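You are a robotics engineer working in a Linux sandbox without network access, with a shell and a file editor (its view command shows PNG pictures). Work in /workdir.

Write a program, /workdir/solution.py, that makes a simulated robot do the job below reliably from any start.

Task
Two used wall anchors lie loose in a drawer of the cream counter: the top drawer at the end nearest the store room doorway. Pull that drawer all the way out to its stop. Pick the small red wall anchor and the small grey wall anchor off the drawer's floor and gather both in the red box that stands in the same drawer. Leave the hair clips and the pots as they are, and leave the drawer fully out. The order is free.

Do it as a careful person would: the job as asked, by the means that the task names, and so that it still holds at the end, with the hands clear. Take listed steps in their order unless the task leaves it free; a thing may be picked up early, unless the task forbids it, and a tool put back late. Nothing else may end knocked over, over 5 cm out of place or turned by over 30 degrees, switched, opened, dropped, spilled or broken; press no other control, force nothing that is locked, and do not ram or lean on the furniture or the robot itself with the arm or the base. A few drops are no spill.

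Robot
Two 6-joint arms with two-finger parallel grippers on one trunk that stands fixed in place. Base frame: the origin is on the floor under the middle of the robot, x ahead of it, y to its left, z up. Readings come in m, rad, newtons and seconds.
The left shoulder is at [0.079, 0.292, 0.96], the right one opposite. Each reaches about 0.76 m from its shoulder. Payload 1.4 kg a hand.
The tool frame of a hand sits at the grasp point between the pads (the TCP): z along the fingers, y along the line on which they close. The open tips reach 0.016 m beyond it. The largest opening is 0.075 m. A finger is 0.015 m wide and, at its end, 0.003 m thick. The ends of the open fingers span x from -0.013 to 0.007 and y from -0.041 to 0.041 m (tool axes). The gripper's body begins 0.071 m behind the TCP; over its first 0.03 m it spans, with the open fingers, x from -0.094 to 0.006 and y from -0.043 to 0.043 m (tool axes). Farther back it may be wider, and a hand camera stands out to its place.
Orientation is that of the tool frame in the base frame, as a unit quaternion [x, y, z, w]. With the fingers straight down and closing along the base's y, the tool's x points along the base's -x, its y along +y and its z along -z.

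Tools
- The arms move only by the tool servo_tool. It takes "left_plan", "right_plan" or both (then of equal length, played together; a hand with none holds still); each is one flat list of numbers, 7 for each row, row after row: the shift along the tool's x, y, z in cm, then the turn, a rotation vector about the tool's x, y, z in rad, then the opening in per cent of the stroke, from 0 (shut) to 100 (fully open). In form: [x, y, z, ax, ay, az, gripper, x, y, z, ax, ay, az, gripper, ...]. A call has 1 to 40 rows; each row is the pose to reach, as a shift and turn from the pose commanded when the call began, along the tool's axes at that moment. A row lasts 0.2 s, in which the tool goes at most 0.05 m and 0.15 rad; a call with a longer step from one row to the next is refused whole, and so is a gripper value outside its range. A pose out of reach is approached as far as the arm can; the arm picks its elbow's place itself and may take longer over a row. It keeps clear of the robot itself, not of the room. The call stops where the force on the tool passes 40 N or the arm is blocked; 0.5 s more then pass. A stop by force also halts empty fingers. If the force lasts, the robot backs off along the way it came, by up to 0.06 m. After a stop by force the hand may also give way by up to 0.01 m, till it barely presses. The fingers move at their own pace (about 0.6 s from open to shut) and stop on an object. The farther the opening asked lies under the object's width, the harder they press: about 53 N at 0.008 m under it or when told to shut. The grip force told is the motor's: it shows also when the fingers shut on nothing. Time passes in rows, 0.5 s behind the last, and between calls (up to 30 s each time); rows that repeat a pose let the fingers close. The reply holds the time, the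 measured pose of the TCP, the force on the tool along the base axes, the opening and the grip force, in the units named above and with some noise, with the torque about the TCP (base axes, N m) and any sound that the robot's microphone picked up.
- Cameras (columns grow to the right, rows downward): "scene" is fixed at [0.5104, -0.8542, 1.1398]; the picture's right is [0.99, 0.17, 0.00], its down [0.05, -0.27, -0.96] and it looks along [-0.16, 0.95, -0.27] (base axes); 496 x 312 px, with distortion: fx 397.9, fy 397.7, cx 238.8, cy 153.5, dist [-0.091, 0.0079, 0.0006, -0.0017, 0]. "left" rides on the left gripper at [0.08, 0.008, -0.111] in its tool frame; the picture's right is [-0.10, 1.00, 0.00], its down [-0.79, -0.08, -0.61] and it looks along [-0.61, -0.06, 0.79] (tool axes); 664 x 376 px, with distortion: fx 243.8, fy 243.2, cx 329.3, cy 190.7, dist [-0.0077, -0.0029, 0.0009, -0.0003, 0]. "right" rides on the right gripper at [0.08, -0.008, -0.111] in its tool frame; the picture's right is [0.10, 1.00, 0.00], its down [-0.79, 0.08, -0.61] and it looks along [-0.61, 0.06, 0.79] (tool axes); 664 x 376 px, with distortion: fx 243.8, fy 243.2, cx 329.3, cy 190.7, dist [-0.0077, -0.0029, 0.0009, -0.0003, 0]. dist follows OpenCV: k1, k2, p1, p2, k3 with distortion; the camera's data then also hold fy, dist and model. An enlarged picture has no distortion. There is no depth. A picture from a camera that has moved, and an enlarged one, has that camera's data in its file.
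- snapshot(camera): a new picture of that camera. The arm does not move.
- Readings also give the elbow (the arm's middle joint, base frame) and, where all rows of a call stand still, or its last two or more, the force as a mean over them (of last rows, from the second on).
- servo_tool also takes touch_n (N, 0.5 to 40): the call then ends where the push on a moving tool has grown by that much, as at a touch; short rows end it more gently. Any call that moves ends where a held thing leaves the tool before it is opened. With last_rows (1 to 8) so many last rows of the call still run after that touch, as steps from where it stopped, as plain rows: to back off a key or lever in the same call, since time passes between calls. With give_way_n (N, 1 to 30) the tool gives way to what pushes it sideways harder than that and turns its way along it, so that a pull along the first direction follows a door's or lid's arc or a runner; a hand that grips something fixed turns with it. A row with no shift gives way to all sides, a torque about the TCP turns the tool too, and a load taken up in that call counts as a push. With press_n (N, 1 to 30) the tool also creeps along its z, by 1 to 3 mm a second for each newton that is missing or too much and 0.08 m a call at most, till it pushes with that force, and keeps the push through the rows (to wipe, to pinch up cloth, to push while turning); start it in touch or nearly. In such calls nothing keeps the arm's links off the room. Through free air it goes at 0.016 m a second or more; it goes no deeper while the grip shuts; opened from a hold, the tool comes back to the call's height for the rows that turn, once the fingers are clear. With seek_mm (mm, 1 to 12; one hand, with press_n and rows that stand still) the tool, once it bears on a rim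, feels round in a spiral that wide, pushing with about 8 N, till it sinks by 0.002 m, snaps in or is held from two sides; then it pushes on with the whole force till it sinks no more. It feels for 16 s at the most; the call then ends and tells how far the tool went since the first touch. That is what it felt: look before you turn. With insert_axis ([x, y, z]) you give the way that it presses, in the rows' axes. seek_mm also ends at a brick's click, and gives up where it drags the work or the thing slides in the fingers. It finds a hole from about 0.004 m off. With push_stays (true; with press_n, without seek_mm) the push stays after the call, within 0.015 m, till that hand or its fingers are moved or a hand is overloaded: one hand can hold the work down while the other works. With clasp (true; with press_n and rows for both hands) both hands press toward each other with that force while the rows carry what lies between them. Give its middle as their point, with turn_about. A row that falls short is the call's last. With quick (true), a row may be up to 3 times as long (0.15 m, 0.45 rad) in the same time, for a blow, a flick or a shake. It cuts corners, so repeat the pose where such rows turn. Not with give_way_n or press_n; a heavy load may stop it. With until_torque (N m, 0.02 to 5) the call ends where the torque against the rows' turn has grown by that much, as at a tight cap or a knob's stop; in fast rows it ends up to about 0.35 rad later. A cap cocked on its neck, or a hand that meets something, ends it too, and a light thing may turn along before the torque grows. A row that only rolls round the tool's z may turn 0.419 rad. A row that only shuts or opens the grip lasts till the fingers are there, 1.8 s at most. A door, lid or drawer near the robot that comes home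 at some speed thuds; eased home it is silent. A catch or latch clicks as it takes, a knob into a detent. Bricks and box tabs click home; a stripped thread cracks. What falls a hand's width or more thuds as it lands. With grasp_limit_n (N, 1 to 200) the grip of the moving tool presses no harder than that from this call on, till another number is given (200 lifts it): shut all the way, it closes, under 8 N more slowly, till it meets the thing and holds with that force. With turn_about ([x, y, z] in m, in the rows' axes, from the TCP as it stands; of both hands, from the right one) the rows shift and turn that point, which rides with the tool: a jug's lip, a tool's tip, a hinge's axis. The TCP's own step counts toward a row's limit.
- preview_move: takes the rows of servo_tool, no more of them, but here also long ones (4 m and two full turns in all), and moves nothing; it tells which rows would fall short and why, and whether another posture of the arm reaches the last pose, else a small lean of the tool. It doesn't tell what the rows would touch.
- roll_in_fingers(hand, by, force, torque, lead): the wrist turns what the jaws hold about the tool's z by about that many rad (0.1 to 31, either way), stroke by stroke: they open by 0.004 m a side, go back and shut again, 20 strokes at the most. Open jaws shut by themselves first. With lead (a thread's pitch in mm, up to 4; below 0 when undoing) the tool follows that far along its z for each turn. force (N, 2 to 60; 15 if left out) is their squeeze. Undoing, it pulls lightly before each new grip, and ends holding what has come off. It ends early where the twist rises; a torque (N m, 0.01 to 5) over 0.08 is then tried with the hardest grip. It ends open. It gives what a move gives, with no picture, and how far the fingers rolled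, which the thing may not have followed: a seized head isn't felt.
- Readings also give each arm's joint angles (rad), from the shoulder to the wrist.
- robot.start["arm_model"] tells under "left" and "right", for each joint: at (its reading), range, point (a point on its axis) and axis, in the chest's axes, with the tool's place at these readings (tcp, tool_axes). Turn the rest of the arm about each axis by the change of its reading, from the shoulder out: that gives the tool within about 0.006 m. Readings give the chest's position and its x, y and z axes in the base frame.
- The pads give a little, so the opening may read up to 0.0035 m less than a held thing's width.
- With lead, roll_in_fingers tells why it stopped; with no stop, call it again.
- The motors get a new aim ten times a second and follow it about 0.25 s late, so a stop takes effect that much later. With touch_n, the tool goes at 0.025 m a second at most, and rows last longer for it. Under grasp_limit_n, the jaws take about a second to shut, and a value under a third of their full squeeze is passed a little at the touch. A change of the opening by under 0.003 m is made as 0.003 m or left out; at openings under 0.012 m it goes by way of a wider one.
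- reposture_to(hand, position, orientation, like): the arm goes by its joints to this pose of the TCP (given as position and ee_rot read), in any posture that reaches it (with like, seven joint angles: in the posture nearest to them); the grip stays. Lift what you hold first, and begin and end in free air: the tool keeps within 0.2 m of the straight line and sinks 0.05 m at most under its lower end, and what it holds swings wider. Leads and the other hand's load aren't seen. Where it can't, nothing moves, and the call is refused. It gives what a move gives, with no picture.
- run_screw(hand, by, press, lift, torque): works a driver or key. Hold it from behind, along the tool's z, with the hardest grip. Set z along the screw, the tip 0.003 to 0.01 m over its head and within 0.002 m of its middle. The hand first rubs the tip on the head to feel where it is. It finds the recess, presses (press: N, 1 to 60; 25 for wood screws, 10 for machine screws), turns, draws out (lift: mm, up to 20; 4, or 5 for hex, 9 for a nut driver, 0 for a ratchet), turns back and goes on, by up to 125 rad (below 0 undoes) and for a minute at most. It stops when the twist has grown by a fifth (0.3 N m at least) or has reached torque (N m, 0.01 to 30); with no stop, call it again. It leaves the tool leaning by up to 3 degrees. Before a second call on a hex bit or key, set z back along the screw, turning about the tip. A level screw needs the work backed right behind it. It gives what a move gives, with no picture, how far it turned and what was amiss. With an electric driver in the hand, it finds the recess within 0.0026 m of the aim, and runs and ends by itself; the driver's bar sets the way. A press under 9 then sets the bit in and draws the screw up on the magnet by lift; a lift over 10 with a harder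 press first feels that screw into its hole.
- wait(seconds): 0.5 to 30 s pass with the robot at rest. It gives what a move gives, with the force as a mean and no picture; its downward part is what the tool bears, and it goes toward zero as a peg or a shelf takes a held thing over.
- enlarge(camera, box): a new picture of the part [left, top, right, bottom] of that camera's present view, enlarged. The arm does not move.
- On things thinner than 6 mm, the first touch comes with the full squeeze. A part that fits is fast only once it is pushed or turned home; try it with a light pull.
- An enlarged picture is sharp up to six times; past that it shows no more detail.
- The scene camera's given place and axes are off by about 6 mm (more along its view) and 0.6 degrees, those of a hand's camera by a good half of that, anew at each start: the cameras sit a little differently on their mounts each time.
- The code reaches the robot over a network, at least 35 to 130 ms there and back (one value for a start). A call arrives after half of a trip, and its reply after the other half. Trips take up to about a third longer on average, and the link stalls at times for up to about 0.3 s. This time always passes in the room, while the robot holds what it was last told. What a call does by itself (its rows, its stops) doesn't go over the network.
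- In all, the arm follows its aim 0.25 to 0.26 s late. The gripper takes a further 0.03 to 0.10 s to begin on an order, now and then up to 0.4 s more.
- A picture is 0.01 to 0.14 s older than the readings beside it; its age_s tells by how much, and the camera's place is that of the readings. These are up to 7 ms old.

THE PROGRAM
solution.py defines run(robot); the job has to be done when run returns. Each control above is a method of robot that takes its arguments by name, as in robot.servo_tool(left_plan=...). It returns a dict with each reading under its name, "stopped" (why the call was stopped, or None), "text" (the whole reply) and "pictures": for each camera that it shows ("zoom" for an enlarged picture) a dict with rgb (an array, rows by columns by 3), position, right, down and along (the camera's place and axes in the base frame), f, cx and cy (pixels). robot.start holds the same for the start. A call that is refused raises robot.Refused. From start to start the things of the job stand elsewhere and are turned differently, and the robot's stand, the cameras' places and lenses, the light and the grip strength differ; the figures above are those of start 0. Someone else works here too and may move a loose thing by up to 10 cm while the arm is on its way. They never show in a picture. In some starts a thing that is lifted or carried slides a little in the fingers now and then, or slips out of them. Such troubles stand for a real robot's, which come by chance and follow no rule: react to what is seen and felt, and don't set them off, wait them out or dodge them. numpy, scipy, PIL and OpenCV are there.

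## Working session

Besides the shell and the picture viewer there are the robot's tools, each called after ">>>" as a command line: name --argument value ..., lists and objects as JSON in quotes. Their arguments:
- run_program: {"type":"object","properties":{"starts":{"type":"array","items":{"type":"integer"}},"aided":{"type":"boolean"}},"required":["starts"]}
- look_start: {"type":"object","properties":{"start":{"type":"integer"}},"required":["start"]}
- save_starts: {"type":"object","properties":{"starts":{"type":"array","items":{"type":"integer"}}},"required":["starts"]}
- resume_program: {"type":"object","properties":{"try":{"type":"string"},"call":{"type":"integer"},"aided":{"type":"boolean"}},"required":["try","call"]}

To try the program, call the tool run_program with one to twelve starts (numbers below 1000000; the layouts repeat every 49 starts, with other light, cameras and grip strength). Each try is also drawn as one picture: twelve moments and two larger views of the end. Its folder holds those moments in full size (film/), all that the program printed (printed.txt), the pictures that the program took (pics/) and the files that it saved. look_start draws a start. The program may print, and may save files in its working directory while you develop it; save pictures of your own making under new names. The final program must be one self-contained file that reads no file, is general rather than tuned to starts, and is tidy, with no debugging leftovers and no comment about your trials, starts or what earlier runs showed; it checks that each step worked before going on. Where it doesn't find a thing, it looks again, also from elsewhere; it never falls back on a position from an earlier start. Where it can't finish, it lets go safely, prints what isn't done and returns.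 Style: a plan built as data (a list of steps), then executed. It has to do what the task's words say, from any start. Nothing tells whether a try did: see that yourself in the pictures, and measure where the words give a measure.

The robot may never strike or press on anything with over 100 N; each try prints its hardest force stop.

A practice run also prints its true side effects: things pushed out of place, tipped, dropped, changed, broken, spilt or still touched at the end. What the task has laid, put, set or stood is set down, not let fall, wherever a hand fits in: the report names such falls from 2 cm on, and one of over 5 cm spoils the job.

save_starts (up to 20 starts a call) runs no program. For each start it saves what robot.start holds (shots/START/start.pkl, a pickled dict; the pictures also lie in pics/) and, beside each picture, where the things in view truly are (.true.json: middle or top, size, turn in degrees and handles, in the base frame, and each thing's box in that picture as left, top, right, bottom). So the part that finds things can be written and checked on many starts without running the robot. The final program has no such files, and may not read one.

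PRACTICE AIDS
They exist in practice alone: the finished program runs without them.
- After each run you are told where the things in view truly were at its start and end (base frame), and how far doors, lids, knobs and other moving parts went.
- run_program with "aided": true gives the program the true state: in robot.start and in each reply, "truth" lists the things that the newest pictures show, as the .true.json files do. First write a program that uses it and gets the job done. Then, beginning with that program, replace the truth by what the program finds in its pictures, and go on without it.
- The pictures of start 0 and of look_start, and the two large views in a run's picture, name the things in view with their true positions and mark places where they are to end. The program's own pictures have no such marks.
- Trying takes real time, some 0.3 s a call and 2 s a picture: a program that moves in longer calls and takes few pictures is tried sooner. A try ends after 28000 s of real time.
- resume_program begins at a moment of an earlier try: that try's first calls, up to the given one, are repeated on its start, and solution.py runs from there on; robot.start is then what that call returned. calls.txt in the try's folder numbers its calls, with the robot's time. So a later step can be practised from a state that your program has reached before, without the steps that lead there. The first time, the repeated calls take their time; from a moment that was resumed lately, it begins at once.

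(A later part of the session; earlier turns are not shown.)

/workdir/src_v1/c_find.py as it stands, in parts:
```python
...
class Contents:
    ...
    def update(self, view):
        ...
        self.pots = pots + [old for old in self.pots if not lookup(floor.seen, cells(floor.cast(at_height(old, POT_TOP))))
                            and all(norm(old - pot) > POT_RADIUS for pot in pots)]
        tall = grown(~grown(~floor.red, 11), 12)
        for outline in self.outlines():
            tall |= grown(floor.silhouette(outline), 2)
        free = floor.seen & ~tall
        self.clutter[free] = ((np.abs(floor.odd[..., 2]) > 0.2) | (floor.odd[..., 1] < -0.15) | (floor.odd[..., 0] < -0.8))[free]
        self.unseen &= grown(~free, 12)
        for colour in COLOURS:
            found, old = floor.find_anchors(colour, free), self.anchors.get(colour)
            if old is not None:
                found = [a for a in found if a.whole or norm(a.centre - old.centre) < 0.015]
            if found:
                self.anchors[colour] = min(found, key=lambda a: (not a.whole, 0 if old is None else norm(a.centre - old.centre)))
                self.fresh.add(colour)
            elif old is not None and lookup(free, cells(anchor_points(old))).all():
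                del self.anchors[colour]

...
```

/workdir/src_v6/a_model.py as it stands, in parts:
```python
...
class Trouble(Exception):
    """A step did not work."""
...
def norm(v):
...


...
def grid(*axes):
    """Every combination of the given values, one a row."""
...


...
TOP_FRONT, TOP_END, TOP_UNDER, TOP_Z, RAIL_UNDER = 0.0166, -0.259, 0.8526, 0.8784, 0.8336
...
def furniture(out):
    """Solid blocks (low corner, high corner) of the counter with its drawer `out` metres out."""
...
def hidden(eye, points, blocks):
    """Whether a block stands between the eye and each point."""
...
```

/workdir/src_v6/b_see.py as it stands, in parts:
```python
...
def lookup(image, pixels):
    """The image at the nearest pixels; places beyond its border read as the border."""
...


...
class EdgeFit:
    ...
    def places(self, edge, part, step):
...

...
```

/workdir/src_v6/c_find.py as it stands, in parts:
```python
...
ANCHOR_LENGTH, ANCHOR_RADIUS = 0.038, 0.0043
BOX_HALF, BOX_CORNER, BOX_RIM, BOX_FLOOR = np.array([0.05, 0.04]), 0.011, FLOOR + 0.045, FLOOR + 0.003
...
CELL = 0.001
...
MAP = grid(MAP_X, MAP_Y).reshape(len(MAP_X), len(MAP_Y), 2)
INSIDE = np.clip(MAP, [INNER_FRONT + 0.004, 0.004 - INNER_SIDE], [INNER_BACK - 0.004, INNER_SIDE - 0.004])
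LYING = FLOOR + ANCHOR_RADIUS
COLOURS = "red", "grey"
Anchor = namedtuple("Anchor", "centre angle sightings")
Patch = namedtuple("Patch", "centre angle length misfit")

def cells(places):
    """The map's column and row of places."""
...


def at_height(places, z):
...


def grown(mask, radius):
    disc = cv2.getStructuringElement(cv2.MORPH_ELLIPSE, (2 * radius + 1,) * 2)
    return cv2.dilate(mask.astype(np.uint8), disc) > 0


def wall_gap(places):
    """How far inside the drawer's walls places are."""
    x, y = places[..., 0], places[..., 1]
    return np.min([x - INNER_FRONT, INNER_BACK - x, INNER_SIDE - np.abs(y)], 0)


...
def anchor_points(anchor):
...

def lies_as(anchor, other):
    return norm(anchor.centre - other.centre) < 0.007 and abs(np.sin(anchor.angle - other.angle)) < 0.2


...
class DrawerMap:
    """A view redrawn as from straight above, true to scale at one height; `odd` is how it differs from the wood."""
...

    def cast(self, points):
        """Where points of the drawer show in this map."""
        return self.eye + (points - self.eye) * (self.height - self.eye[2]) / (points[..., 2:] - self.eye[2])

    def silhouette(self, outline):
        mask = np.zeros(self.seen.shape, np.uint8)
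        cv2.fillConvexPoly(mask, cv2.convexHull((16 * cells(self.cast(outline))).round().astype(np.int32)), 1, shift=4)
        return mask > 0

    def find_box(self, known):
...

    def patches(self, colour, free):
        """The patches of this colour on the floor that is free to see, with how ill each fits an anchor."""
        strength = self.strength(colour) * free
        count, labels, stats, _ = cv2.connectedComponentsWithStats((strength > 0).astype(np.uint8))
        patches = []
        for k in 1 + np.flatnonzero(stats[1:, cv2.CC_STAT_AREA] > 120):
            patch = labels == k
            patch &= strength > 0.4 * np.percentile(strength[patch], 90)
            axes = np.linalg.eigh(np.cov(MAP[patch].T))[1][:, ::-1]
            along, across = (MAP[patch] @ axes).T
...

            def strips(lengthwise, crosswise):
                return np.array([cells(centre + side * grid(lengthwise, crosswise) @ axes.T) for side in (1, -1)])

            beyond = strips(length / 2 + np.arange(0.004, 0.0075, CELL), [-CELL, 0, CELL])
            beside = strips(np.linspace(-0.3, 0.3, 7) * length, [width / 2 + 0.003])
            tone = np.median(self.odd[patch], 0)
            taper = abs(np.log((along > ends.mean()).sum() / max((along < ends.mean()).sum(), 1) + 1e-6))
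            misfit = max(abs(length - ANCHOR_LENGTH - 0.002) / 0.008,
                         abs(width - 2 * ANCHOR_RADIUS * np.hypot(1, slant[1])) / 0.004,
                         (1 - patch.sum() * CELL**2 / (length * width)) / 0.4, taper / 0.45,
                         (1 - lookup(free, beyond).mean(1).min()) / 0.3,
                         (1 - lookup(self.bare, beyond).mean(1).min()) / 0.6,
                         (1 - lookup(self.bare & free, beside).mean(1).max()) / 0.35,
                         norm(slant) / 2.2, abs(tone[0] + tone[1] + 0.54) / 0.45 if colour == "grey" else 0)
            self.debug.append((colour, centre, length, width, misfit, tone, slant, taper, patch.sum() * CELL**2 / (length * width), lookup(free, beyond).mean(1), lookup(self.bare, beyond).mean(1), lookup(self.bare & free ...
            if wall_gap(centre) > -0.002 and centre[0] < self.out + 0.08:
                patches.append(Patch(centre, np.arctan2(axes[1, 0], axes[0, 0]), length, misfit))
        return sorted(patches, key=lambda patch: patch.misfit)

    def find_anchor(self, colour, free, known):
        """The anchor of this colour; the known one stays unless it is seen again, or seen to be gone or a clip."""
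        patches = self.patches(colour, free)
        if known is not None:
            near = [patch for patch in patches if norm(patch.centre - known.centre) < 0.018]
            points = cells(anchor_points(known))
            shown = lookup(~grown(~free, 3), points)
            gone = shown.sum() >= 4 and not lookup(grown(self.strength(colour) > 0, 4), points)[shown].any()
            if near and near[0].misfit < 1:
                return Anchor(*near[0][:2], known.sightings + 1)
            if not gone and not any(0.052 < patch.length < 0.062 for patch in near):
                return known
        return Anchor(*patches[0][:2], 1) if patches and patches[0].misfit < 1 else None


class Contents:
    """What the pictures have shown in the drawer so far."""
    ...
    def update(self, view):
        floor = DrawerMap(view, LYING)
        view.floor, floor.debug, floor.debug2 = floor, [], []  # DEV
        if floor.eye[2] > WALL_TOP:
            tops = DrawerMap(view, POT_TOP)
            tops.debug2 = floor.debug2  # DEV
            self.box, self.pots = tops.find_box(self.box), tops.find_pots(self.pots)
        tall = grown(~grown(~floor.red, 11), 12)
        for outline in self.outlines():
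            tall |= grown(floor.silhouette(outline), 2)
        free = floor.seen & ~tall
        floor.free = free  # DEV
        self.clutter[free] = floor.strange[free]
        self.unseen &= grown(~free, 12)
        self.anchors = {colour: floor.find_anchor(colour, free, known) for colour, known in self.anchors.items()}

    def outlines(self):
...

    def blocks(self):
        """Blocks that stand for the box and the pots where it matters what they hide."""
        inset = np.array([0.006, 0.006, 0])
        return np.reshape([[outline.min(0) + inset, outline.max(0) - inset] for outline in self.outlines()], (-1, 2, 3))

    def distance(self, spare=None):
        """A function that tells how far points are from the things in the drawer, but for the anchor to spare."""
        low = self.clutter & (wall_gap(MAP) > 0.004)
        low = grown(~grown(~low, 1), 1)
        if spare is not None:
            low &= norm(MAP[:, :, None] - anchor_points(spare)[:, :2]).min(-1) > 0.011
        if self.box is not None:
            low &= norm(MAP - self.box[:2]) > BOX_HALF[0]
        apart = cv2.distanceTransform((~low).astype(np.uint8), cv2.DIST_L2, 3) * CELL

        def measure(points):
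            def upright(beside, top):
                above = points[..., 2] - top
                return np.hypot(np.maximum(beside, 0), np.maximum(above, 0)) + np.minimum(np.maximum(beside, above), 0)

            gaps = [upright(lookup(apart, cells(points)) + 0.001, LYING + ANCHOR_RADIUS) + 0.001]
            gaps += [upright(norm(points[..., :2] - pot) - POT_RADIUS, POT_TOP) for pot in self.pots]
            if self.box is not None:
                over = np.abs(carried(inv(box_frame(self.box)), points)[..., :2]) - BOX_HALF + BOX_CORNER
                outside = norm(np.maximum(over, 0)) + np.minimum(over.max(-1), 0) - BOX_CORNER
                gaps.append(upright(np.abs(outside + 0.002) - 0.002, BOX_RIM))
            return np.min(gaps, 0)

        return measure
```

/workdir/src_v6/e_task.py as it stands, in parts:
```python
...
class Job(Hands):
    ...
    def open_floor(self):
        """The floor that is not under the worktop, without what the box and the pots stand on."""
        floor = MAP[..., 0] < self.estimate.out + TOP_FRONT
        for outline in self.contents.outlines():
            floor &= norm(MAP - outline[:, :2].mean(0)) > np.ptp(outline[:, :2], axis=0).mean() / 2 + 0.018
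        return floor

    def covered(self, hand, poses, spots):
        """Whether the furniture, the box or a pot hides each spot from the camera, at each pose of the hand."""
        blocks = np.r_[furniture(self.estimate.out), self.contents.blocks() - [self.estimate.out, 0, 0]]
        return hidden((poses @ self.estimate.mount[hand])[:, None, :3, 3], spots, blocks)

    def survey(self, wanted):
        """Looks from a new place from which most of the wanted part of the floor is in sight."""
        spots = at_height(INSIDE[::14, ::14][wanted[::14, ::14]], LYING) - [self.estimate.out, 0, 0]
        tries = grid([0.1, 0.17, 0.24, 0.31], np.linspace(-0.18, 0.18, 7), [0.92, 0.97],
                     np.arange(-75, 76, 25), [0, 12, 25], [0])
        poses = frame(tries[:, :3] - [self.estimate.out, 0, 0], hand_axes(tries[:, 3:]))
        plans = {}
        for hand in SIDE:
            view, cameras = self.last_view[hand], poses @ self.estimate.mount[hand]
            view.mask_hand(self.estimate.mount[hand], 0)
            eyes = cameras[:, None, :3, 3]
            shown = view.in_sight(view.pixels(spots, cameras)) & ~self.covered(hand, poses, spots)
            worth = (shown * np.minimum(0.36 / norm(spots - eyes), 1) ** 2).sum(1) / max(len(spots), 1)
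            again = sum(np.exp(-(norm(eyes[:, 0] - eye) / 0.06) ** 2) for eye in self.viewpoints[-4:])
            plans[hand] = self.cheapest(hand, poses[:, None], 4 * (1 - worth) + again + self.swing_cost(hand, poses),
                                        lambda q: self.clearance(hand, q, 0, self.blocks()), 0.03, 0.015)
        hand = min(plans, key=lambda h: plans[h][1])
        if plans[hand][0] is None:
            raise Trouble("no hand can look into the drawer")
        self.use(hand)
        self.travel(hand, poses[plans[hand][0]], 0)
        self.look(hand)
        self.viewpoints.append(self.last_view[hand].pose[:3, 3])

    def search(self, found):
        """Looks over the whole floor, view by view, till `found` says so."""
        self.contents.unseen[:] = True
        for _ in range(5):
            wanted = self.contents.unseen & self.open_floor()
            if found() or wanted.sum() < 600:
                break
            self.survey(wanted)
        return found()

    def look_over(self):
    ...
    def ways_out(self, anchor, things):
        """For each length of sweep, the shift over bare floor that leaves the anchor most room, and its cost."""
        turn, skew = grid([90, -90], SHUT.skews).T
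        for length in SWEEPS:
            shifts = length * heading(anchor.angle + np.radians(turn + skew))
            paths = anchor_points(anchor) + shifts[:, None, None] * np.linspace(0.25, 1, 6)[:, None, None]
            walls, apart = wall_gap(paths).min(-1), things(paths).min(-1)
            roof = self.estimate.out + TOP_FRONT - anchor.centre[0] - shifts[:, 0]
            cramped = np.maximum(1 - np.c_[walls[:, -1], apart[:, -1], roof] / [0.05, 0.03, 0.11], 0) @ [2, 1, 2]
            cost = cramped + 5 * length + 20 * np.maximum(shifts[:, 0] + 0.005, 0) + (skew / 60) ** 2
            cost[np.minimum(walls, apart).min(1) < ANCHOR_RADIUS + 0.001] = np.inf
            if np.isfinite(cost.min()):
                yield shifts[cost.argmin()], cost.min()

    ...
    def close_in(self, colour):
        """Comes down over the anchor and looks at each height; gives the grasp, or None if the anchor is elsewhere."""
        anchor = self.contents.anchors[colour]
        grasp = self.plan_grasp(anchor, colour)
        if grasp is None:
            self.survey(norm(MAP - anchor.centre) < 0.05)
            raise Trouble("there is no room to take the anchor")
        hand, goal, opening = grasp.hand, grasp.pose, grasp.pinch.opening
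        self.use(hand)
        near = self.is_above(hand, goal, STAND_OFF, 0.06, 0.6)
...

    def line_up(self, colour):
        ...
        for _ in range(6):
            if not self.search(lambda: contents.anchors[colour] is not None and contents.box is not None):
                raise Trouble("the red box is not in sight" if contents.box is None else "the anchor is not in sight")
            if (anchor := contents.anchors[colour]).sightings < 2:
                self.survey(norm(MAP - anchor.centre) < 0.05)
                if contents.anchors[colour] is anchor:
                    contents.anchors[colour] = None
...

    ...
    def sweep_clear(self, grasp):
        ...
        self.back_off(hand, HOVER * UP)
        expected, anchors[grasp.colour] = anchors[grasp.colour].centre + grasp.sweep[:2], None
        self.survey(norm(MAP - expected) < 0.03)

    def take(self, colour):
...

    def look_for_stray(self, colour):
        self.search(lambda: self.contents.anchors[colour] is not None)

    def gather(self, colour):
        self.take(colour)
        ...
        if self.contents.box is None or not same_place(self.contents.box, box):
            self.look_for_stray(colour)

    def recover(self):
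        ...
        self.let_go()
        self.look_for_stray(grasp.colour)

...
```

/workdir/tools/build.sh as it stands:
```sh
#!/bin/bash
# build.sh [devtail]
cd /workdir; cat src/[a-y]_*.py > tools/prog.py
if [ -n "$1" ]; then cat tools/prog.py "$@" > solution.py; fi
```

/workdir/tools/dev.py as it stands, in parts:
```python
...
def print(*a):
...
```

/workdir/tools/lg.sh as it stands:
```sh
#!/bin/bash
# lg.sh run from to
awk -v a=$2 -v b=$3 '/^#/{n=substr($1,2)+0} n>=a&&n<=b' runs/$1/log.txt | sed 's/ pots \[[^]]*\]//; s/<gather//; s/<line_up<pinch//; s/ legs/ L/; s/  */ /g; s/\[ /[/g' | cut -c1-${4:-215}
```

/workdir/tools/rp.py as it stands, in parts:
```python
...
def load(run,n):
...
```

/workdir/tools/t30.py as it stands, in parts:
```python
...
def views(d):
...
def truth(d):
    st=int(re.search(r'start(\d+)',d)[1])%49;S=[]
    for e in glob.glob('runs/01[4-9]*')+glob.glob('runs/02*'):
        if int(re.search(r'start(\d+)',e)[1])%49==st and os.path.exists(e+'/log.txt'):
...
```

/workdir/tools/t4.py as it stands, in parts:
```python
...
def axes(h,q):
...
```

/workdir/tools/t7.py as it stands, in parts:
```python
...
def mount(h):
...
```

```bash
cd /workdir; export OMP_NUM_THREADS=1; cat > /tmp/e1.py <<'EOF'
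import sys;sys.path.insert(0,'tools'); from ed import sub
sub('c','''Patch = namedtuple("Patch", "centre angle length misfit")''','''Patch = namedtuple("Patch", "centre angle length misfit whole")''')
sub('c','''def wall_gap(places):''','''def filled(places):
    """The map's cells within the convex hull of places."""
    mask = np.zeros(MAP.shape[:2], np.uint8)
    cv2.fillConvexPoly(mask, cv2.convexHull((16 * cells(places)).round().astype(np.int32)), 1, shift=4)
    return mask > 0


def wall_gap(places):''')
sub('c','''def lies_as(anchor, other):''','''def around(anchor, radius):
    """The map's cells that are so near to the anchor's axis."""
    return norm(MAP[:, :, None] - anchor_points(anchor)[:, :2]).min(-1) < radius


def lies_as(anchor, other):''')
sub('c','''    def cast(self, points):
        """Where points of the drawer show in this map."""
        return self.eye + (points - self.eye) * (self.height - self.eye[2]) / (points[..., 2:] - self.eye[2])

    def silhouette(self, outline):
        mask = np.zeros(self.seen.shape, np.uint8)
        cv2.fillConvexPoly(mask, cv2.convexHull((16 * cells(self.cast(outline))).round().astype(np.int32)), 1, shift=4)
        return mask > 0
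''','''    def silhouette(self, outline):
        return filled(cast(self.eye, outline, self.height))
''')
sub('c','''def grown(mask, radius):''','''def cast(eye, points, z):
    """Where the rays from the eye through points are at this height."""
    return eye + (points - eye) * (z - eye[..., 2:]) / (points[..., 2:] - eye[..., 2:])


def grown(mask, radius):''')
sub('c','''    def patches(self, colour, free):
        """The patches of this colour on the floor that is free to see, with how ill each fits an anchor."""''',
'''    def patches(self, colour, free, solid):
        """The patches of this colour on the floor that is free to see, with how ill each fits an anchor. One with a
        hidden end is placed by its other end; it counts as whole only if something solid leaves no room for a clip."""''')
sub('c','''            misfit = max(abs(length - ANCHOR_LENGTH - 0.002) / 0.008,
                         abs(width - 2 * ANCHOR_RADIUS * np.hypot(1, slant[1])) / 0.004,
                         (1 - patch.sum() * CELL**2 / (length * width)) / 0.4, taper / 0.45,
                         (1 - lookup(free, beyond).mean(1).min()) / 0.3,
                         (1 - lookup(self.bare, beyond).mean(1).min()) / 0.6,
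''','''            veiled, short, whole = (1 - lookup(free, beyond).mean(1)) / 0.3, ANCHOR_LENGTH + 0.002 - length, True
            ragged = np.maximum(veiled, (1 - lookup(self.bare, beyond).mean(1)) / 0.6)
            if veiled.max() >= 1:
                onward = axes[:, 0] * (1, -1)[veiled.argmax()]
                centre, short, ragged[veiled.argmax()] = centre + onward * short / 2, min(short, short / 2), 0
                whole = lookup(solid, cells(centre + np.outer(np.arange(0.016, 0.03, CELL), onward))).any()
            misfit = max(abs(short) / 0.008, abs(width - 2 * ANCHOR_RADIUS * np.hypot(1, slant[1])) / 0.004,
                         (1 - patch.sum() * CELL**2 / (length * width)) / 0.4, taper / 0.45, ragged.max(),
''')
sub('c','''np.arctan2(axes[1, 0], axes[0, 0]), length, misfit))''','''np.arctan2(axes[1, 0], axes[0, 0]), length, misfit, whole))''')
sub('c','''    def find_anchor(self, colour, free, known):
        """The anchor of this colour; the known one stays unless it is seen again, or seen to be gone or a clip."""
        patches = self.patches(colour, free)
''','''    def find_anchor(self, colour, patches, free, known):
        """The anchor of this colour; the known one stays unless it is seen again, or seen to be gone or a clip."""
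''')
sub('c','''        return Anchor(*patches[0][:2], 1) if patches and patches[0].misfit < 1 else None
''','''        return next((Anchor(*patch[:2], 1) for patch in patches if patch.whole and patch.misfit < 1), None)
''')
sub('c','''        self.anchors = {colour: floor.find_anchor(colour, free, known) for colour, known in self.anchors.items()}
''','''        for colour in COLOURS:
            patches = floor.patches(colour, free, self.footprints())
            self.anchors[colour] = floor.find_anchor(colour, patches, free, self.anchors[colour])
            for patch in patches:
                if patch.misfit < 1 and not patch.whole:
                    self.unseen |= around(patch, 0.015)
''')
sub('c','''    def blocks(self):
        """Blocks that stand''','''    def footprints(self):
        return np.any([np.zeros(MAP.shape[:2], bool), *map(filled, self.outlines())], 0)

    def blocks(self):
        """Blocks that stand''')
sub('c','''            low &= norm(MAP[:, :, None] - anchor_points(spare)[:, :2]).min(-1) > 0.011
''','''            low &= ~around(spare, 0.011)
''')
sub('e','''        floor = MAP[..., 0] < self.estimate.out + TOP_FRONT
        for outline in self.contents.outlines():
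            floor &= norm(MAP - outline[:, :2].mean(0)) > np.ptp(outline[:, :2], axis=0).mean() / 2 + 0.018
        return floor
''','''        return (MAP[..., 0] < self.estimate.out + TOP_FRONT) & ~grown(self.contents.footprints(), 17)
''')
sub('e','''        blocks = np.r_[furniture(self.estimate.out), self.contents.blocks() - [self.estimate.out, 0, 0]]
        return hidden((poses @ self.estimate.mount[hand])[:, None, :3, 3], spots, blocks)
''','''        eyes, solid = (poses @ self.estimate.mount[hand])[:, None, :3, 3], grown(self.contents.footprints(), 2)
        rays = [cast(eyes, spots, z) + [self.estimate.out, 0, 0] for z in ((LYING + BOX_RIM) / 2, BOX_RIM)]
        return hidden(eyes, spots, furniture(self.estimate.out)) | lookup(solid, cells(np.array(rays))).any(0)
''')
sub('e','''        spots = at_height(INSIDE[::14, ::14][wanted[::14, ::14]], LYING) - [self.estimate.out, 0, 0]
        tries = grid([0.1, 0.17, 0.24, 0.31], np.linspace(-0.18, 0.18, 7), [0.92, 0.97],
                     np.arange(-75, 76, 25), [0, 12, 25], [0])
''','''        step = 1 + int(np.sqrt(wanted.sum() / 400))
        spots = at_height(INSIDE[::step, ::step][wanted[::step, ::step]], LYING) - [self.estimate.out, 0, 0]
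        tries = grid(np.linspace(0.1, 0.38, 5), np.linspace(-0.18, 0.18, 7), [0.92, 0.97],
                     np.arange(-100, 101, 25), [-18, 0, 12, 25], [0])
''')
sub('e','''    def search(self, found):
        """Looks over the whole floor, view by view, till `found` says so."""
        self.contents.unseen[:] = True
        for _ in range(5):
            wanted = self.contents.unseen & self.open_floor()
            if found() or wanted.sum() < 600:
                break
            self.survey(wanted)
        return found()
''','''    def search(self, colour):
        """Looks over the whole floor, view by view, till the box and this anchor are found."""
        contents = self.contents
        contents.unseen[:] = True
        for _ in range(7):
            wanted = contents.unseen & self.open_floor()
            if (contents.anchors[colour] is not None and contents.box is not None) or wanted.sum() < 400:
                break
            self.survey(grown(wanted, 12))
''')
sub('e','''            if not self.search(lambda: contents.anchors[colour] is not None and contents.box is not None):
                raise Trouble("the red box is not in sight" if contents.box is None else "the anchor is not in sight")
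            if (anchor := contents.anchors[colour]).sightings < 2:
                self.survey(norm(MAP - anchor.centre) < 0.05)
''','''            self.search(colour)
            if (anchor := contents.anchors[colour]) is None or contents.box is None:
                raise Trouble("the red box is not in sight" if contents.box is None else "the anchor is not in sight")
            if anchor.sightings < 2:
                self.survey(around(anchor, 0.025))
''')
sub('e','''            self.survey(norm(MAP - anchor.centre) < 0.05)
            raise Trouble("there is no room''','''            self.survey(around(anchor, 0.025))
            raise Trouble("there is no room''')
sub('e','''                self.survey(norm(MAP - anchor.centre) < 0.05)
                return None''','''                self.survey(around(anchor, 0.025))
                return None''')
sub('e','''        expected, anchors[grasp.colour] = anchors[grasp.colour].centre + grasp.sweep[:2], None
        self.survey(norm(MAP - expected) < 0.03)
''','''        anchor = anchors[grasp.colour]
        anchors[grasp.colour] = Anchor(anchor.centre + grasp.sweep[:2], anchor.angle, 1)
''')
sub('e','''    def look_for_stray(self, colour):
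        self.search(lambda: self.contents.anchors[colour] is not None)

''','')
sub('e','''            self.look_for_stray(colour)''','''            self.search(colour)''')
sub('e','''        self.look_for_stray(grasp.colour)''','''        self.search(grasp.colour)''')
sub('e','''0.11], 0) @ [2, 1, 2]''','''0.11], 0) @ [2, 2.5, 2]''')
EOF
python /tmp/e1.py && tools/build.sh tools/dev.py && cat > tools/t43.py <<'EOF'
# accuracy of patches against the logged truth
import sys;sys.path.insert(0,'tools')
from t30 import *
out=[];D=sorted(glob.glob('runs/01[4-9]*')+glob.glob('runs/02*'))[int(sys.argv[1])::2]
for d in D:
    T=truth(d);k=0
    for n,v,box,pots,l in views(d):
        k+=1
        if k>30: break
        c=Contents();c.box,c.pots=box,pots
        f=DrawerMap(v,LYING);f.debug=[]
        tall=grown(~grown(~f.red,11),12)
        for o in c.outlines(): tall|=grown(f.silhouette(o),2)
        free=f.seen&~tall
        now=np.array([(int(x)/1e3,int(y)/1e3,np.radians(int(a))) for x,y,z,a in re.findall(r'w\((-?\d+) (-?\d+) (\d+) y(\d+)',l) if int(z)<=701]).reshape(-1,3)
        for col in COLOURS:
            for p in f.patches(col,free,c.footprints()):
                if p.misfit<1:
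                    g=[g for g in f.debug if g[0]==col and g[4]==p.misfit][0]
                    out.append((d[5:],n,col,tuple(p),g[9].min()<=0.7,norm(T-p.centre).min(),now,f.eye))
pickle.dump(out,open('view/acc%s.pkl'%sys.argv[1],'wb'))
EOF
(timeout 560 python tools/t43.py 0 & timeout 560 python tools/t43.py 1; wait); cat > tools/t44.py <<'EOF'
import pickle,numpy as np
np.set_printoptions(precision=1,suppress=True,linewidth=200)
P=pickle.load(open('view/acc0.pkl','rb'))+pickle.load(open('view/acc1.pkl','rb'))
for nm,sel in (('open',lambda p,c:not c),('closed',lambda p,c:c and p[4]),('cut long',lambda p,c:c and not p[4] and p[2]>0.032),('cut short',lambda p,c:c and not p[4] and p[2]<=0.032)):
    S=[x for x in P if sel(x[3],x[4])];E=[]
    print(nm,len(S),'false',sum(x[5]>0.016 for x in S))
    for d,n,col,p,c,t,now,eye in S:
        if t>0.016 and nm in('open','closed'): print('   FALSE',d,n,col,p[0]*1e3,'L%.0f m%.2f'%(p[2]*1e3,p[3]))
        if len(now):
            k=np.hypot(*(now[:,:2]-p[0]).T).argmin();e=p[0]-now[k,:2];a=now[k,2]
            if np.hypot(*e)<0.02:E.append([1e3*abs(e@[np.cos(a),np.sin(a)]),1e3*abs(e@[-np.sin(a),np.cos(a)]),abs(np.degrees(np.arcsin(np.sin(p[1]-a))))])
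    if E: print('  n',len(E),'along/across/angle p50,90,100',np.percentile(E,[50,90,100],axis=0).T.tolist().__repr__()[:0],*np.percentile(E,[50,90,100],axis=0).T)
EOF
python tools/t44.py
```

```text
open 1134 false 7
   FALSE 016_start1008 27 grey [ 441.2 -153.3] L42 m0.75
   FALSE 020_start4962 127 grey [ 358.5 -201.4] L42 m0.50
   FALSE 023_start51 58 grey [277.  87.] L39 m0.96
   FALSE 014_start14 60 grey [178.7  67.2] L45 m1.00
   FALSE 019_start2011 59 grey [267.7  85.5] L38 m0.97
   FALSE 020_start4937 56 grey [266.9  84. ] L47 m0.98
   FALSE 020_start4937 58 grey [261.8  76. ] L43 m0.82
  n 839 along/across/angle p50,90,100  [ 1.4  4.  10.9] [0.8 2.4 8.9] [0.5 1.6 6.9]
closed 0 false 0
cut long 195 false 41
  n 122 along/across/angle p50,90,100  [ 1.7  4.3 10.9] [0.7 2.3 5.4] [ 0.9  3.  11.5]
cut short 76 false 6
  n 53 along/across/angle p50,90,100  [ 2.1  5.9 10.1] [0.8 2.1 3.1] [1.8 5.9 8.3]
```

```bash
cd /workdir; export OMP_NUM_THREADS=1; cat tools/mock.py | head -120; time timeout 500 python tools/mock.py 0 4 2>&1 | tail -20
```

```text
"""kinematic mock with true perception: tests the logic and the planners"""
import sys;sys.path.insert(0,'tools')
import prog
from prog import *
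import pickle,time,traceback
np.set_printoptions(precision=1,suppress=True,linewidth=220)
ST=pickle.load(open('shots/0/start.pkl','rb'))
class Robot:
    class Refused(Exception): pass
    def __init__(s,seed,wild=False,slip=0):
        r=s.r=np.random.default_rng(seed);s.slip=slip
        s.stand=np.array([r.choice([.545,.595,.645]),r.choice([0,.05,.1]),0]);s.C=inv(pose((*s.stand[:2],0),(0,0,s.stand[2])))
        s.cmd={h:frame(ST[h+'_position'],Rotation.from_quat(ST[h+'_ee_rot']).as_matrix()) for h in SIDE};s.read=dict(s.cmd)
        s.w={h:STROKE for h in SIDE};s.out=0;s.held={};s.n=0;s.worst=1
        s.pots=[np.array([.405,-.01]),np.array([.405,-.11])]
        s.box=np.array([r.uniform(.126,.165),r.uniform(-.145,-.11),r.uniform(0,np.pi)])
        y0=r.uniform(-.01,.05);s.clips=grid(np.arange(.09,.275,.03),[y0,y0+.076])
        s.clutter=((np.abs(MAP[:,:,None]-s.clips)<[.007,.029]).all(-1)).any(-1)
        s.anch={}
        for c in COLOURS:
            while True:
                a=Anchor(r.uniform([.08,-.21],[.37,.21]) if wild else r.uniform([.23,-.2],[.36,0]),r.uniform(0,np.pi),2);P=anchor_points(a)
                C=Contents();C.box,C.pots,C.clutter=s.box,s.pots,s.clutter
                if C.distance()(P).min()>0.006 and np.abs(P[:,1]).max()<INNER_SIDE-0.005 and P[:,0].min()>INNER_FRONT+.005 and norm(a.centre-s.box[:2])>.05 and all(norm(P[:,None]-anchor_points(o)).min()>0.012 for o in s.anch.values()): break
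            s.anch[c]=a
    def reply(s,stop=None):
        o={'stopped':stop}
        for h in SIDE: o.update({h+'_position':s.read[h][:3,3],h+'_ee_rot':Rotation.from_matrix(s.read[h][:3,:3]).as_quat(),h+'_grip_width':s.w[h]})
        return o
    def wait(s,**k): return s.reply()
    def servo_tool(s,**k):
        s.n+=1;h='left' if 'left_plan' in k else 'right';rows=np.reshape(k[h+'_plan'],(-1,7));base=s.cmd[h];prev=np.zeros(6)
        assert len(rows)<=40 and 0<=rows[:,6].min() and rows[:,6].max()<=100
        for row in rows:
            st=row[:6]/[100,100,100,1,1,1];d=between(nudge(prev),nudge(st));prev=st
            assert norm(d[:3])<=0.05 and norm(d[3:])<=0.15,d
            s.cmd[h]=base@nudge(st);T=s.C@s.cmd[h];op=row[6]/100*STROKE
            assert joint_room(arm_joints(h,s.cmd[h]))>-0.01 or T[0,3]<-0.3,('out of reach',T[:3,3])
            p=T[:3,3]+[s.out,0,0]
            if op>0: 
                if s.held.get(h) in COLOURS: s.drop(h,T)
                s.held.pop(h,None);s.w[h]=op
            elif h not in s.held:
                if s.w[h]>0.012:
                    if norm(p-[0,0,HANDLE_Z])<0.01: s.held[h]='handle';s.w[h]=.0098
                    for c,a in s.anch.items():
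                        if norm(carried(T,np.array([[0,0,.012]]))[0]+[s.out,0,0]-at_height(a.centre,LYING))<0.02:
                            s.held[h]=c;s.loc=carried(inv(T),anchor_points(a)-[s.out,0,0]);s.w[h]=.0074 if s.w[h]<.04 else .037
                    if s.held.get(h) in COLOURS: del s.anch[s.held[h]]
                if h not in s.held: s.w[h]=0
            if s.held.get(h)=='handle': s.out=-T[0,3]
            elif T[2,3]<0.83 and T[2,3]>0.81 and -0.1<p[0]<PANEL_BACK+FINGER_FRONT and s.w[h]==0:
                s.out=min(TRAVEL,PANEL_BACK+FINGER_FRONT-T[0,3]);T[0,3]=PANEL_BACK+FINGER_FRONT-s.out
            s.read[h]=inv(s.C)@T
            if s.held.get(h) in COLOURS and s.r.random()<s.slip:
                s.drop(h,T);s.held.pop(h);s.w[h]=0;print('  slip');return s.reply('held thing left')
        return s.reply()
    def drop(s,h,T):
        P=carried(T,s.loc)+[s.out,0,0];d=P[-1]-P[0];s.anch[s.held[h]]=Anchor(P.mean(0)[:2],np.arctan2(d[1],d[0]),2)
    def inbox(s,a): return (np.abs(carried(inv(box_frame(s.box)),at_height(a.centre,0)[None])[0,:2])<BOX_HALF).all()
def look(j,hand):
    R=j.robot;e=j.estimate;e.located=True;e.state[:3]=R.stand;e.set_out(R.out,.001)
    v=View(hand,ST['pictures'][hand]);e.mount[hand]=inv(frame(ST[hand+'_position'],Rotation.from_quat(ST[hand+'_ee_rot']).as_matrix()))@v.told
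    v.pose=j.tool(hand)@e.mount[hand];j.last_view[hand]=v;c=j.contents
    if R.out>0.3:
        c.box,c.pots=R.box,R.pots;c.clutter=R.clutter.copy();c.anchors=dict.fromkeys(COLOURS);c.unseen[:]=False
        for k,a in R.anch.items():
            if not R.inbox(a): c.anchors[k]=a;c.clutter|=norm(MAP[:,:,None]-anchor_points(a)[:,:2]).min(-1)<.005
    return True
Hands.look=look
og=Job.plan_grasp
def pg(j,a,c):
    t=time.time();g=og(j,a,c);g and print('  grasp',a.centre*1000,'%.0f'%np.degrees(a.angle),g.hand,j.note[:3],j.note[3:]*1000,g.pinch.opening,'cost %.2f %.1fs'%(g.cost,time.time()-t));return g
Job.plan_grasp=pg
if __name__=='__main__':
    for seed in range(int(sys.argv[1]),int(sys.argv[2])):
        R=Robot(seed,'wild' in sys.argv,0.02 if 'slip' in sys.argv else 0);t=time.time();A=dict(R.anch)
        try: run(R)
        except Exception: traceback.print_exc()
        ok=all(R.inbox(a) for a in R.anch.values()) and len(R.anch)==2 and R.out==TRAVEL
        print(seed,'OK' if ok else 'FAIL',R.stand,'calls',R.n,'%.0fs'%(time.time()-t),'' if ok else [(a.centre*1000,round(np.degrees(a.angle))) for a in A.values()],flush=True)
  grasp [348.7 -78.7] 131 left [180.  35.   4.] [0.] 0.028 cost 0.92 1.3s
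  grasp [300.7 -13. ] 147 left [180.  20.   0.] [0.] 0.028 cost 0.31 1.4s
0 OK [0.6 0.1 0. ] calls 47 15s 
  grasp [285.  -34.5] 74 left [180.  10.   0.] [5.] 0.028 cost 0.46 1.4s
  grasp [ 301.4 -194.5] 136 right [-10. -10.   8.] [5.] 0.028 cost 1.87 3.3s
1 OK [0.6 0.1 0. ] calls 50 20s 
  grasp [ 324.7 -162.4] 10 right [ 0. 20. -8.] [0.] 0.028 cost 0.86 1.7s
  grasp [265.7 -68.5] 101 right [180.  10.   0.] [0.] 0.028 cost 0.20 1.5s
2 OK [0.6 0.  0. ] calls 48 14s 
  grasp [ 286.3 -104.2] 29 right [ 0. 15.  0.] [0.] 0.028 cost 0.46 1.6s
  grasp [ 325.5 -177.3] 70 right [  0.   0. -18.] [0. 9.] 0 cost 1.30 3.2s
  grasp [ 325.5 -177.3] 70 right [ 10.   5. -12.] [0.] 0.028 cost 2.17 2.8s
3 OK [0.6 0.  0. ] calls 58 22s 
real	1m14.756s
user	1m11.370s
sys	0m3.047s
```

```bash
cd /workdir; python - <<'EOF'
import sys;sys.path.insert(0,'tools'); from ed import sub
sub('e','[-0.008, 0, 0.008], 0, 0, 0.5)','[-0.008, 0, 0.008], 0, 0, 1)')
EOF
tools/build.sh tools/dev.py; python -c "import ast;ast.parse(open('solution.py').read())"
```

```text
(no output)
```

>>> run_program --starts '[160,50,111,99,209,148,105,114]' --aided true

```text
start 160: the program ran to its end; ended at 323 s after 99 calls; force stops 0; side effects: none; picture: runs/024_start160/film.png
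truly, at the start (base frame, m): grooming counter far right top drawer middle [0.809, 0.05, 0.729], slid to 0.0 (shut 0.0, open 0.39)
truly, at the end (base frame, m): grooming counter far right top drawer middle [0.421, 0.05, 0.729], slid to 0.3878 (shut 0.0, open 0.39); wall anchor middle [0.432, -0.085, 0.703], turned -78.0 degrees; spent battery box middle [0.447, -0.096, 0.719], turned 104.0 degrees; wall anchor middle [0.457, -0.094, 0.703], turned 97.0 degrees; hair clip middle [0.381, 0.213, 0.699], turned -90.0 degrees; hair clip middle [0.412, 0.215, 0.699], turned -91.0 degrees
truly, parts that move: grooming counter far right top drawer slides from 0 (shut) to 390 (open) mm: 0 at the start, 0 to 390 on the way, 387.8 at the end; grooming counter far right second drawer slides from 0 (shut) to 390 (open) mm: 0 at the start, 0 to 0 on the way, 0 at the end; pink toothbrush button slides from 0 (shut) to 3 (open) mm: -0 at the start, -0 to -0 on the way, -0 at the end

start 50: the program ran to its end; ended at 301 s after 91 calls; force stops 1, the hardest at 40 N; side effects: none; picture: runs/024_start50/film.png
truly, at the start (base frame, m): grooming counter far right top drawer middle [0.859, 0.1, 0.729], slid to 0.0 (shut 0.0, open 0.39)
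truly, at the end (base frame, m): grooming counter far right top drawer middle [0.469, 0.1, 0.729], slid to 0.39 (shut 0.0, open 0.39); wall anchor middle [0.452, 0.003, 0.703], turned -89.0 degrees; spent battery box middle [0.467, 0.0, 0.719], turned 0.0 degrees; wall anchor middle [0.485, -0.01, 0.703], turned 80.0 degrees; hair clip middle [0.429, 0.266, 0.699], turned -91.0 degrees; hair clip middle [0.458, 0.266, 0.699], turned -91.0 degrees; hair clip middle [0.398, 0.189, 0.699], turned -87.0 degrees
truly, parts that move: grooming counter far right top drawer slides from 0 (shut) to 390 (open) mm: 0 at the start, 0 to 390 on the way, 390 at the end; grooming counter far right second drawer slides from 0 (shut) to 390 (open) mm: 0 at the start, 0 to 0 on the way, 0 at the end; pink toothbrush button slides from 0 (shut) to 3 (open) mm: -0 at the start, -0 to -0 on the way, -0 at the end
TROUBLE put the grey anchor in the box - something holds up the right hand

start 111: the program ran to its end; ended at 465 s after 131 calls; force stops 0; side effects: none; picture: runs/024_start111/film.png
truly, at the start (base frame, m): grooming counter far right top drawer middle [0.809, 0.05, 0.729], slid to 0.0 (shut 0.0, open 0.39); hair brush middle [0.71, 0.262, 0.895], turned -88.0 degrees
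truly, at the end (base frame, m): grooming counter far right top drawer middle [0.421, 0.05, 0.729], slid to 0.3881 (shut 0.0, open 0.39); wall anchor middle [0.444, -0.086, 0.703], turned -166.0 degrees; spent battery box middle [0.447, -0.096, 0.719], turned 104.0 degrees; wall anchor middle [0.45, -0.104, 0.703], turned 10.0 degrees
truly, parts that move: grooming counter far right top drawer slides from 0 (shut) to 390 (open) mm: 0 at the start, 0 to 390 on the way, 388.1 at the end; grooming counter far right second drawer slides from 0 (shut) to 390 (open) mm: 0 at the start, 0 to 0 on the way, 0 at the end; pink toothbrush button slides from 0 (shut) to 3 (open) mm: -0 at the start, -0 to -0 on the way, -0 at the end; blue toothbrush button slides from 0 (shut) to 3 (open) mm: -0 at the start, -0 to -0 on the way, -0 at the end

start 99: the program ran to its end; ended at 324 s after 99 calls; force stops 0; side effects: none; picture: runs/024_start99/film.png
truly, at the start (base frame, m): grooming counter far right top drawer middle [0.859, 0.1, 0.729], slid to 0.0 (shut 0.0, open 0.39)
truly, at the end (base frame, m): grooming counter far right top drawer middle [0.47, 0.1, 0.729], slid to 0.3896 (shut 0.0, open 0.39); wall anchor middle [0.451, 0.001, 0.703], turned -89.0 degrees; spent battery box middle [0.467, 0.0, 0.719], turned 0.0 degrees; wall anchor middle [0.493, -0.011, 0.703], turned 114.0 degrees; hair clip middle [0.398, 0.263, 0.699], turned -90.0 degrees; hair clip middle [0.429, 0.265, 0.699], turned -91.0 degrees; hair clip middle [0.458, 0.265, 0.699], turned -91.0 degrees; hair clip middle [0.398, 0.188, 0.699], turned -87.0 degrees
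truly, parts that move: grooming counter far right top drawer slides from 0 (shut) to 390 (open) mm: 0 at the start, 0 to 390 on the way, 389.6 at the end; grooming counter far right second drawer slides from 0 (shut) to 390 (open) mm: 0 at the start, 0 to 0 on the way, 0 at the end; pink toothbrush button slides from 0 (shut) to 3 (open) mm: -0 at the start, -0 to -0 on the way, -0 at the end

start 209: the program ran to its end; ended at 351 s after 105 calls; force stops 0; side effects: none; picture: runs/024_start209/film.png
truly, at the start (base frame, m): grooming counter far right top drawer middle [0.809, 0.05, 0.729], slid to 0.0 (shut 0.0, open 0.39); hair brush middle [0.71, 0.262, 0.895], turned -88.0 degrees; electric toothbrush middle [0.79, -0.05, 0.988], turned -90.0 degrees
truly, at the end (base frame, m): grooming counter far right top drawer middle [0.42, 0.05, 0.729], slid to 0.3895 (shut 0.0, open 0.39); wall anchor middle [0.429, -0.088, 0.703], turned -77.0 degrees; spent battery box middle [0.445, -0.096, 0.719], turned 104.0 degrees; wall anchor middle [0.453, -0.101, 0.703], turned 100.0 degrees
truly, parts that move: grooming counter far right top drawer slides from 0 (shut) to 390 (open) mm: 0 at the start, 0 to 390 on the way, 389.5 at the end; grooming counter far right second drawer slides from 0 (shut) to 390 (open) mm: 0 at the start, 0 to 0 on the way, 0 at the end; pink toothbrush button slides from 0 (shut) to 3 (open) mm: -0 at the start, -0 to -0 on the way, -0 at the end; blue toothbrush button slides from 0 (shut) to 3 (open) mm: -0 at the start, -0 to -0 on the way, -0 at the end

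start 148: the program ran to its end; ended at 382 s after 112 calls; force stops 0; side effects: none; picture: runs/024_start148/film.png
truly, at the start (base frame, m): grooming counter far right top drawer middle [0.859, 0.1, 0.729], slid to 0.0 (shut 0.0, open 0.39)
truly, at the end (base frame, m): grooming counter far right top drawer middle [0.469, 0.1, 0.729], slid to 0.39 (shut 0.0, open 0.39); wall anchor middle [0.447, 0.005, 0.703], turned -90.0 degrees; spent battery box middle [0.464, 0.003, 0.719], turned -2.0 degrees; wall anchor middle [0.472, 0.012, 0.703], turned -92.0 degrees; hair clip middle [0.398, 0.263, 0.699], turned -90.0 degrees; hair clip middle [0.429, 0.265, 0.699], turned -91.0 degrees; hair clip middle [0.458, 0.265, 0.699], turned -91.0 degrees; hair clip middle [0.398, 0.188, 0.699], turned -87.0 degrees
truly, parts that move: grooming counter far right top drawer slides from 0 (shut) to 390 (open) mm: 0 at the start, 0 to 390 on the way, 390 at the end; grooming counter far right second drawer slides from 0 (shut) to 390 (open) mm: 0 at the start, 0 to 0 on the way, 0 at the end; pink toothbrush button slides from 0 (shut) to 3 (open) mm: -0 at the start, -0 to -0 on the way, -0 at the end
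TROUBLE put the grey anchor in the box - the fingers missed the anchor

start 105: the program ran to its end; ended at 288 s after 90 calls; force stops 0; side effects: none; picture: runs/024_start105/film.png
truly, at the start (base frame, m): grooming counter far right top drawer middle [0.809, 0.05, 0.729], slid to 0.0 (shut 0.0, open 0.39); hair brush middle [0.71, 0.262, 0.895], turned -88.0 degrees
truly, at the end (base frame, m): grooming counter far right top drawer middle [0.419, 0.05, 0.729], slid to 0.3899 (shut 0.0, open 0.39); wall anchor middle [0.31, -0.071, 0.703], turned 103.0 degrees; spent battery box middle [0.328, -0.078, 0.719], turned 105.0 degrees; wall anchor middle [0.34, -0.091, 0.703], turned -87.0 degrees
truly, parts that move: grooming counter far right top drawer slides from 0 (shut) to 390 (open) mm: 0 at the start, 0 to 390 on the way, 389.9 at the end; grooming counter far right second drawer slides from 0 (shut) to 390 (open) mm: 0 at the start, 0 to 0 on the way, 0 at the end; pink toothbrush button slides from 0 (shut) to 3 (open) mm: -0 at the start, -0 to -0 on the way, -0 at the end

start 114: the program ran to its end; ended at 336 s after 102 calls; force stops 0; side effects: none; picture: runs/024_start114/film.png
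truly, at the start (base frame, m): grooming counter far right top drawer middle [0.859, 0.05, 0.729], slid to 0.0 (shut 0.0, open 0.39)
truly, at the end (base frame, m): grooming counter far right top drawer middle [0.469, 0.05, 0.729], slid to 0.3899 (shut 0.0, open 0.39); wall anchor middle [0.433, -0.028, 0.703], turned -89.0 degrees; spent battery box middle [0.444, -0.028, 0.719], turned -3.0 degrees; wall anchor middle [0.417, -0.038, 0.703], turned -92.0 degrees; hair clip middle [0.433, 0.213, 0.699], turned -90.0 degrees
truly, parts that move: grooming counter far right top drawer slides from 0 (shut) to 390 (open) mm: 0 at the start, 0 to 390 on the way, 389.9 at the end; grooming counter far right second drawer slides from 0 (shut) to 390 (open) mm: 0 at the start, 0 to 0 on the way, 0 at the end; pink toothbrush button slides from 0 (shut) to 3 (open) mm: -0 at the start, -0 to -0 on the way, -0 at the end
```

```bash
cd /workdir; tools/g.sh 024_start50 "back_off<\|<lower\|let_go\|carry_to" | head -50; echo; tools/g.sh 024_start148 | head -60
```

```text
#54 LOOK l  ['387.4', '390.0'] grey(276 -197 y174 n5) (212 -100 y0) (272 -197 y175)
 GRASP right [-85. 0. 0.] off [-1.5] open 0.064 cost 4.38 z 712.0
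#55 l travel<park<close_in [-49.5 318.8 1029.5] lag [2.5 0.3 -0.5] 0.9d F [2.5 1.1 1.8] w 17.5
#56 r travel<close_in L2 at [274.9 -197.3 771.8] lag [-1. 1.2 1.8] 0.3d F [-10.2 -5.8 -0.3] w 64.0
#58 r settle<close_in [276.1 -199.5 771.7] lag [-0.2 -1. 1.7] 0.3d F [-6. -4.5 -0.8] w 64.0
#60 r settle<close_in [262.4 -204.3 745.4] lag [-13.7 -5.7 -24.6] 3.7d F [-32.1 -16.9 -1.7] w 64.0
#61 r settle<close_in [259. -205.8 736.1] lag [-17.1 -7.2 -33.8] 4.6d F [9.1 4.9 -2.9] w 64.0 stopped in row 4 (right hand): the force on the tool pas
#62 r settle<close_in [260.9 -205. 756.5] lag [-14.5 -4.8 -26.7] 3.8d F [-2.8 -1.6 0. ] w 64.0
TROUBLE put the grey anchor in the box - something holds up the right hand
 GRASP right [180. 25. -20.] off [0.] open 0.02 cost 4.57 z 716.6
#63 r travel<close_in L2 at [258.5 -196.7 817.4] lag [-11.4 -6.3 -29.2] 4.5d F [7.3 4.7 0. ] w 19.8
#64 r travel<close_in [268.7 -191.2 843.6] lag [-1.2 -0.8 -3. ] 0.5d F [-3.2 -2.8 -0.3] w 19.8
#65 LOOK r  ['388.0', '390.0'] grey(272 -197 y176 n6) (212 -100 y0) (272 -197 y175)
#66 r travel<close_in L2 at [269. -185.2 788.2] lag [3.1 5.3 13.6] 1.8d F [0.6 0. 1.6] w 19.8
#67 r travel<close_in L3 at [266.1 -192.1 774.6] lag [0.2 -1.6 -0. ] 0.4d F [-2.5 -0.5 0.9] w 19.8
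#68 LOOK r  ['388.7', '390.0'] grey(271 -197 y177 n7) (212 -100 y0) (272 -197 y175)
#69 r settle<close_in [265.9 -192.2 771.6] lag [-0. -1.6 -3. ] 0.3d F [1.2 0. 1.6] w 19.8
#70 r settle<close_in [265.5 -192.7 730.2] lag [-0.4 -2.1 -1.4] 0.3d F [-4.9 -3.4 3.6] w 19.8
#71 LOOK r  ['389.0', '390.0'] grey(269 -197 y173 n8) (212 -100 y0) (272 -197 y175)
#72 r touch_down<take [265.3 -191.3 714.7] lag [0.7 -2.9 3.4] 0.3d F [-1.2 -0.6 4.5] w 19.5
#73 r grip<take [265.1 -191.3 714. ] lag [0.5 -2.9 2.8] 0.3d F [-2.7 -2.2 2.8] w 14.5
#74 r grip<take [266.2 -191.3 713.6] lag [1.6 -2.9 2.4] 0.6d F [3.3 2.7 2.8] w 6.6
 RELEASE [24. -9.] [90. 10. -10. 2. 1.3] z 723.3
#78 LOOK r  ['389.4', '390.0']  (212 -100 y0)
#89 r travel<survey<look_over [99.5 -59.3 919.7] lag [-0.5 0.7 -0.3] 0.8d F [2.3 1.2 -0.8] w 0.0
#91 r travel<park<withdraw [-49.1 -523.4 1029.4] lag [3.4 -1.6 -0.6] 1.5d F [0. -1.2 0.4] w 0.0

#53 LOOK l  ['387.6', '389.9'] grey(279 -199 y174 n4) (212 -100 y0) (272 -197 y175)
 GRASP left [180. 20. -30.] off [-8. 7.] open 0 cost 3.47 [2.1 19.9 0. ] z 712.8
#55 LOOK l  ['387.7', '389.9'] grey(277 -196 y176 n5) (212 -100 y0) (272 -197 y175)
#57 LOOK l  ['387.7', '389.9'] grey(275 -197 y176 n6) (212 -100 y0) (272 -197 y175)
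#58 l settle<close_in [279.3 -185.2 769.8] lag [-2. -0.9 -1.1] 0.5d F [2.8 -3. 0.9] w 0.0
#59 l settle<close_in [282.3 -198.7 734.9] lag [2.4 0. 7.1] 0.7d F [1.1 -0.9 1.4] w 0.0
#60 l settle<close_in [281.4 -199.4 730.8] lag [3.7 -0.6 9. ] 0.9d F [1.7 -0.4 1.5] w 0.0
#61 l settle<close_in [278.5 -197.3 722.8] lag [2.1 0.8 3.5] 0.3d F [-4.9 4.2 1.6] w 0.0
#62 LOOK l  ['387.8', '389.9'] grey(271 -196 y177 n7) (212 -100 y0) (272 -197 y175)
 GRASP right [-85. 0. 0.] off [0.] open 0.064 cost 4.00 z 712.0
#66 LOOK r  ['387.7', '390.0'] grey(271 -196 y177 n7) (212 -100 y0) (273 -186 y173)
#71 r settle<close_in [268.4 -196. 766.1] lag [-3.4 0.5 -3.9] 0.6d F [6.7 3.3 -0.6] w 64.0
#72 r settle<close_in [270.1 -195.3 727.8] lag [-1.7 1.2 0.8] 0.1d F [3.4 2.6 -0.2] w 64.0
#74 r touch_down<take [274.8 -195.2 715.4] lag [1.2 2.4 9.1] 0.7d F [-2.3 -0.9 1.9] w 64.0
#75 r touch_down<take [273.8 -195.8 709.7] lag [3. 3.1 11.9] 1.0d F [1.9 2.3 1.7] w 64.0
#76 r grip<take [270.8 -196.8 708.9] lag [-0. 2.1 11. ] 0.3d F [-6.3 -3.7 2.6] w 44.0
#77 r grip<take [270. -197.2 708.9] lag [-0.8 1.6 11. ] 0.2d F [-2.4 -1.3 3.2] w 0.0
#78 r grip<take [277.7 -197. 710.5] lag [6.9 1.8 12.7] 1.6d F [-9.9 -5. 2.4] w 64.4
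TROUBLE put the grey anchor in the box - the fingers missed the anchor
#81 LOOK r  ['388.3', '390.0'] grey(257 -177 y163 n1) (212 -100 y0) (262 -177 y160)
#83 LOOK r  ['388.2', '390.0'] grey(260 -176 y161 n2) (212 -100 y0) (262 -177 y160)
 GRASP left [180. 20. -20.] off [10.] open 0.028 cost 4.03 z 718.0
#86 LOOK l  ['388.1', '390.0'] grey(263 -176 y161 n3) (212 -100 y0) (262 -177 y160)
#88 LOOK l  ['388.1', '390.0'] grey(264 -176 y162 n4) (212 -100 y0) (262 -177 y160)
#89 l settle<close_in [274. -172.5 780.8] lag [3.6 0. 4.8] 1.2d F [-5.2 4. 0.3] w 28.1
#90 l settle<close_in [273.1 -171.9 741.2] lag [2.7 0.7 8.2] 0.9d F [-4.5 2.1 2. ] w 28.1
#91 l settle<close_in [267.7 -169.5 723.5] lag [-0.4 3.6 -2.5] 0.8d F [-3. 1.7 0.3] w 28.1
#92 l settle<close_in [275.3 -175.4 740.9] lag [4.9 0.2 6.9] 1.4d F [1.5 -0.5 -0.1] w 28.1
#93 LOOK l  ['387.9', '390.0'] grey(266 -178 y163 n5) (212 -100 y0) (262 -177 y160)
#94 l touch_down<take [272.1 -173.5 715.2] lag [4.9 0.9 12.2] 1.2d F [-5.5 5.3 2.9] w 28.1
#95 l grip<take [273.7 -175.5 713.5] lag [6.5 -1.2 10.5] 1.5d F [7. -3.6 1.9] w 16.3
#96 l grip<take [273.1 -175.6 712.3] lag [5.9 -1.3 9.3] 1.3d F [5.2 -2.3 2.3] w 6.7
 RELEASE [12. 0.] [-105. 30. 0. 2. 0.9] z 721.5
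#99 LOOK l  ['387.8', '390.0']  (209 -97 y178)
 RELEASE [12. 0.] [-105. 30. 0. 2. 0.6] z 721.5
```

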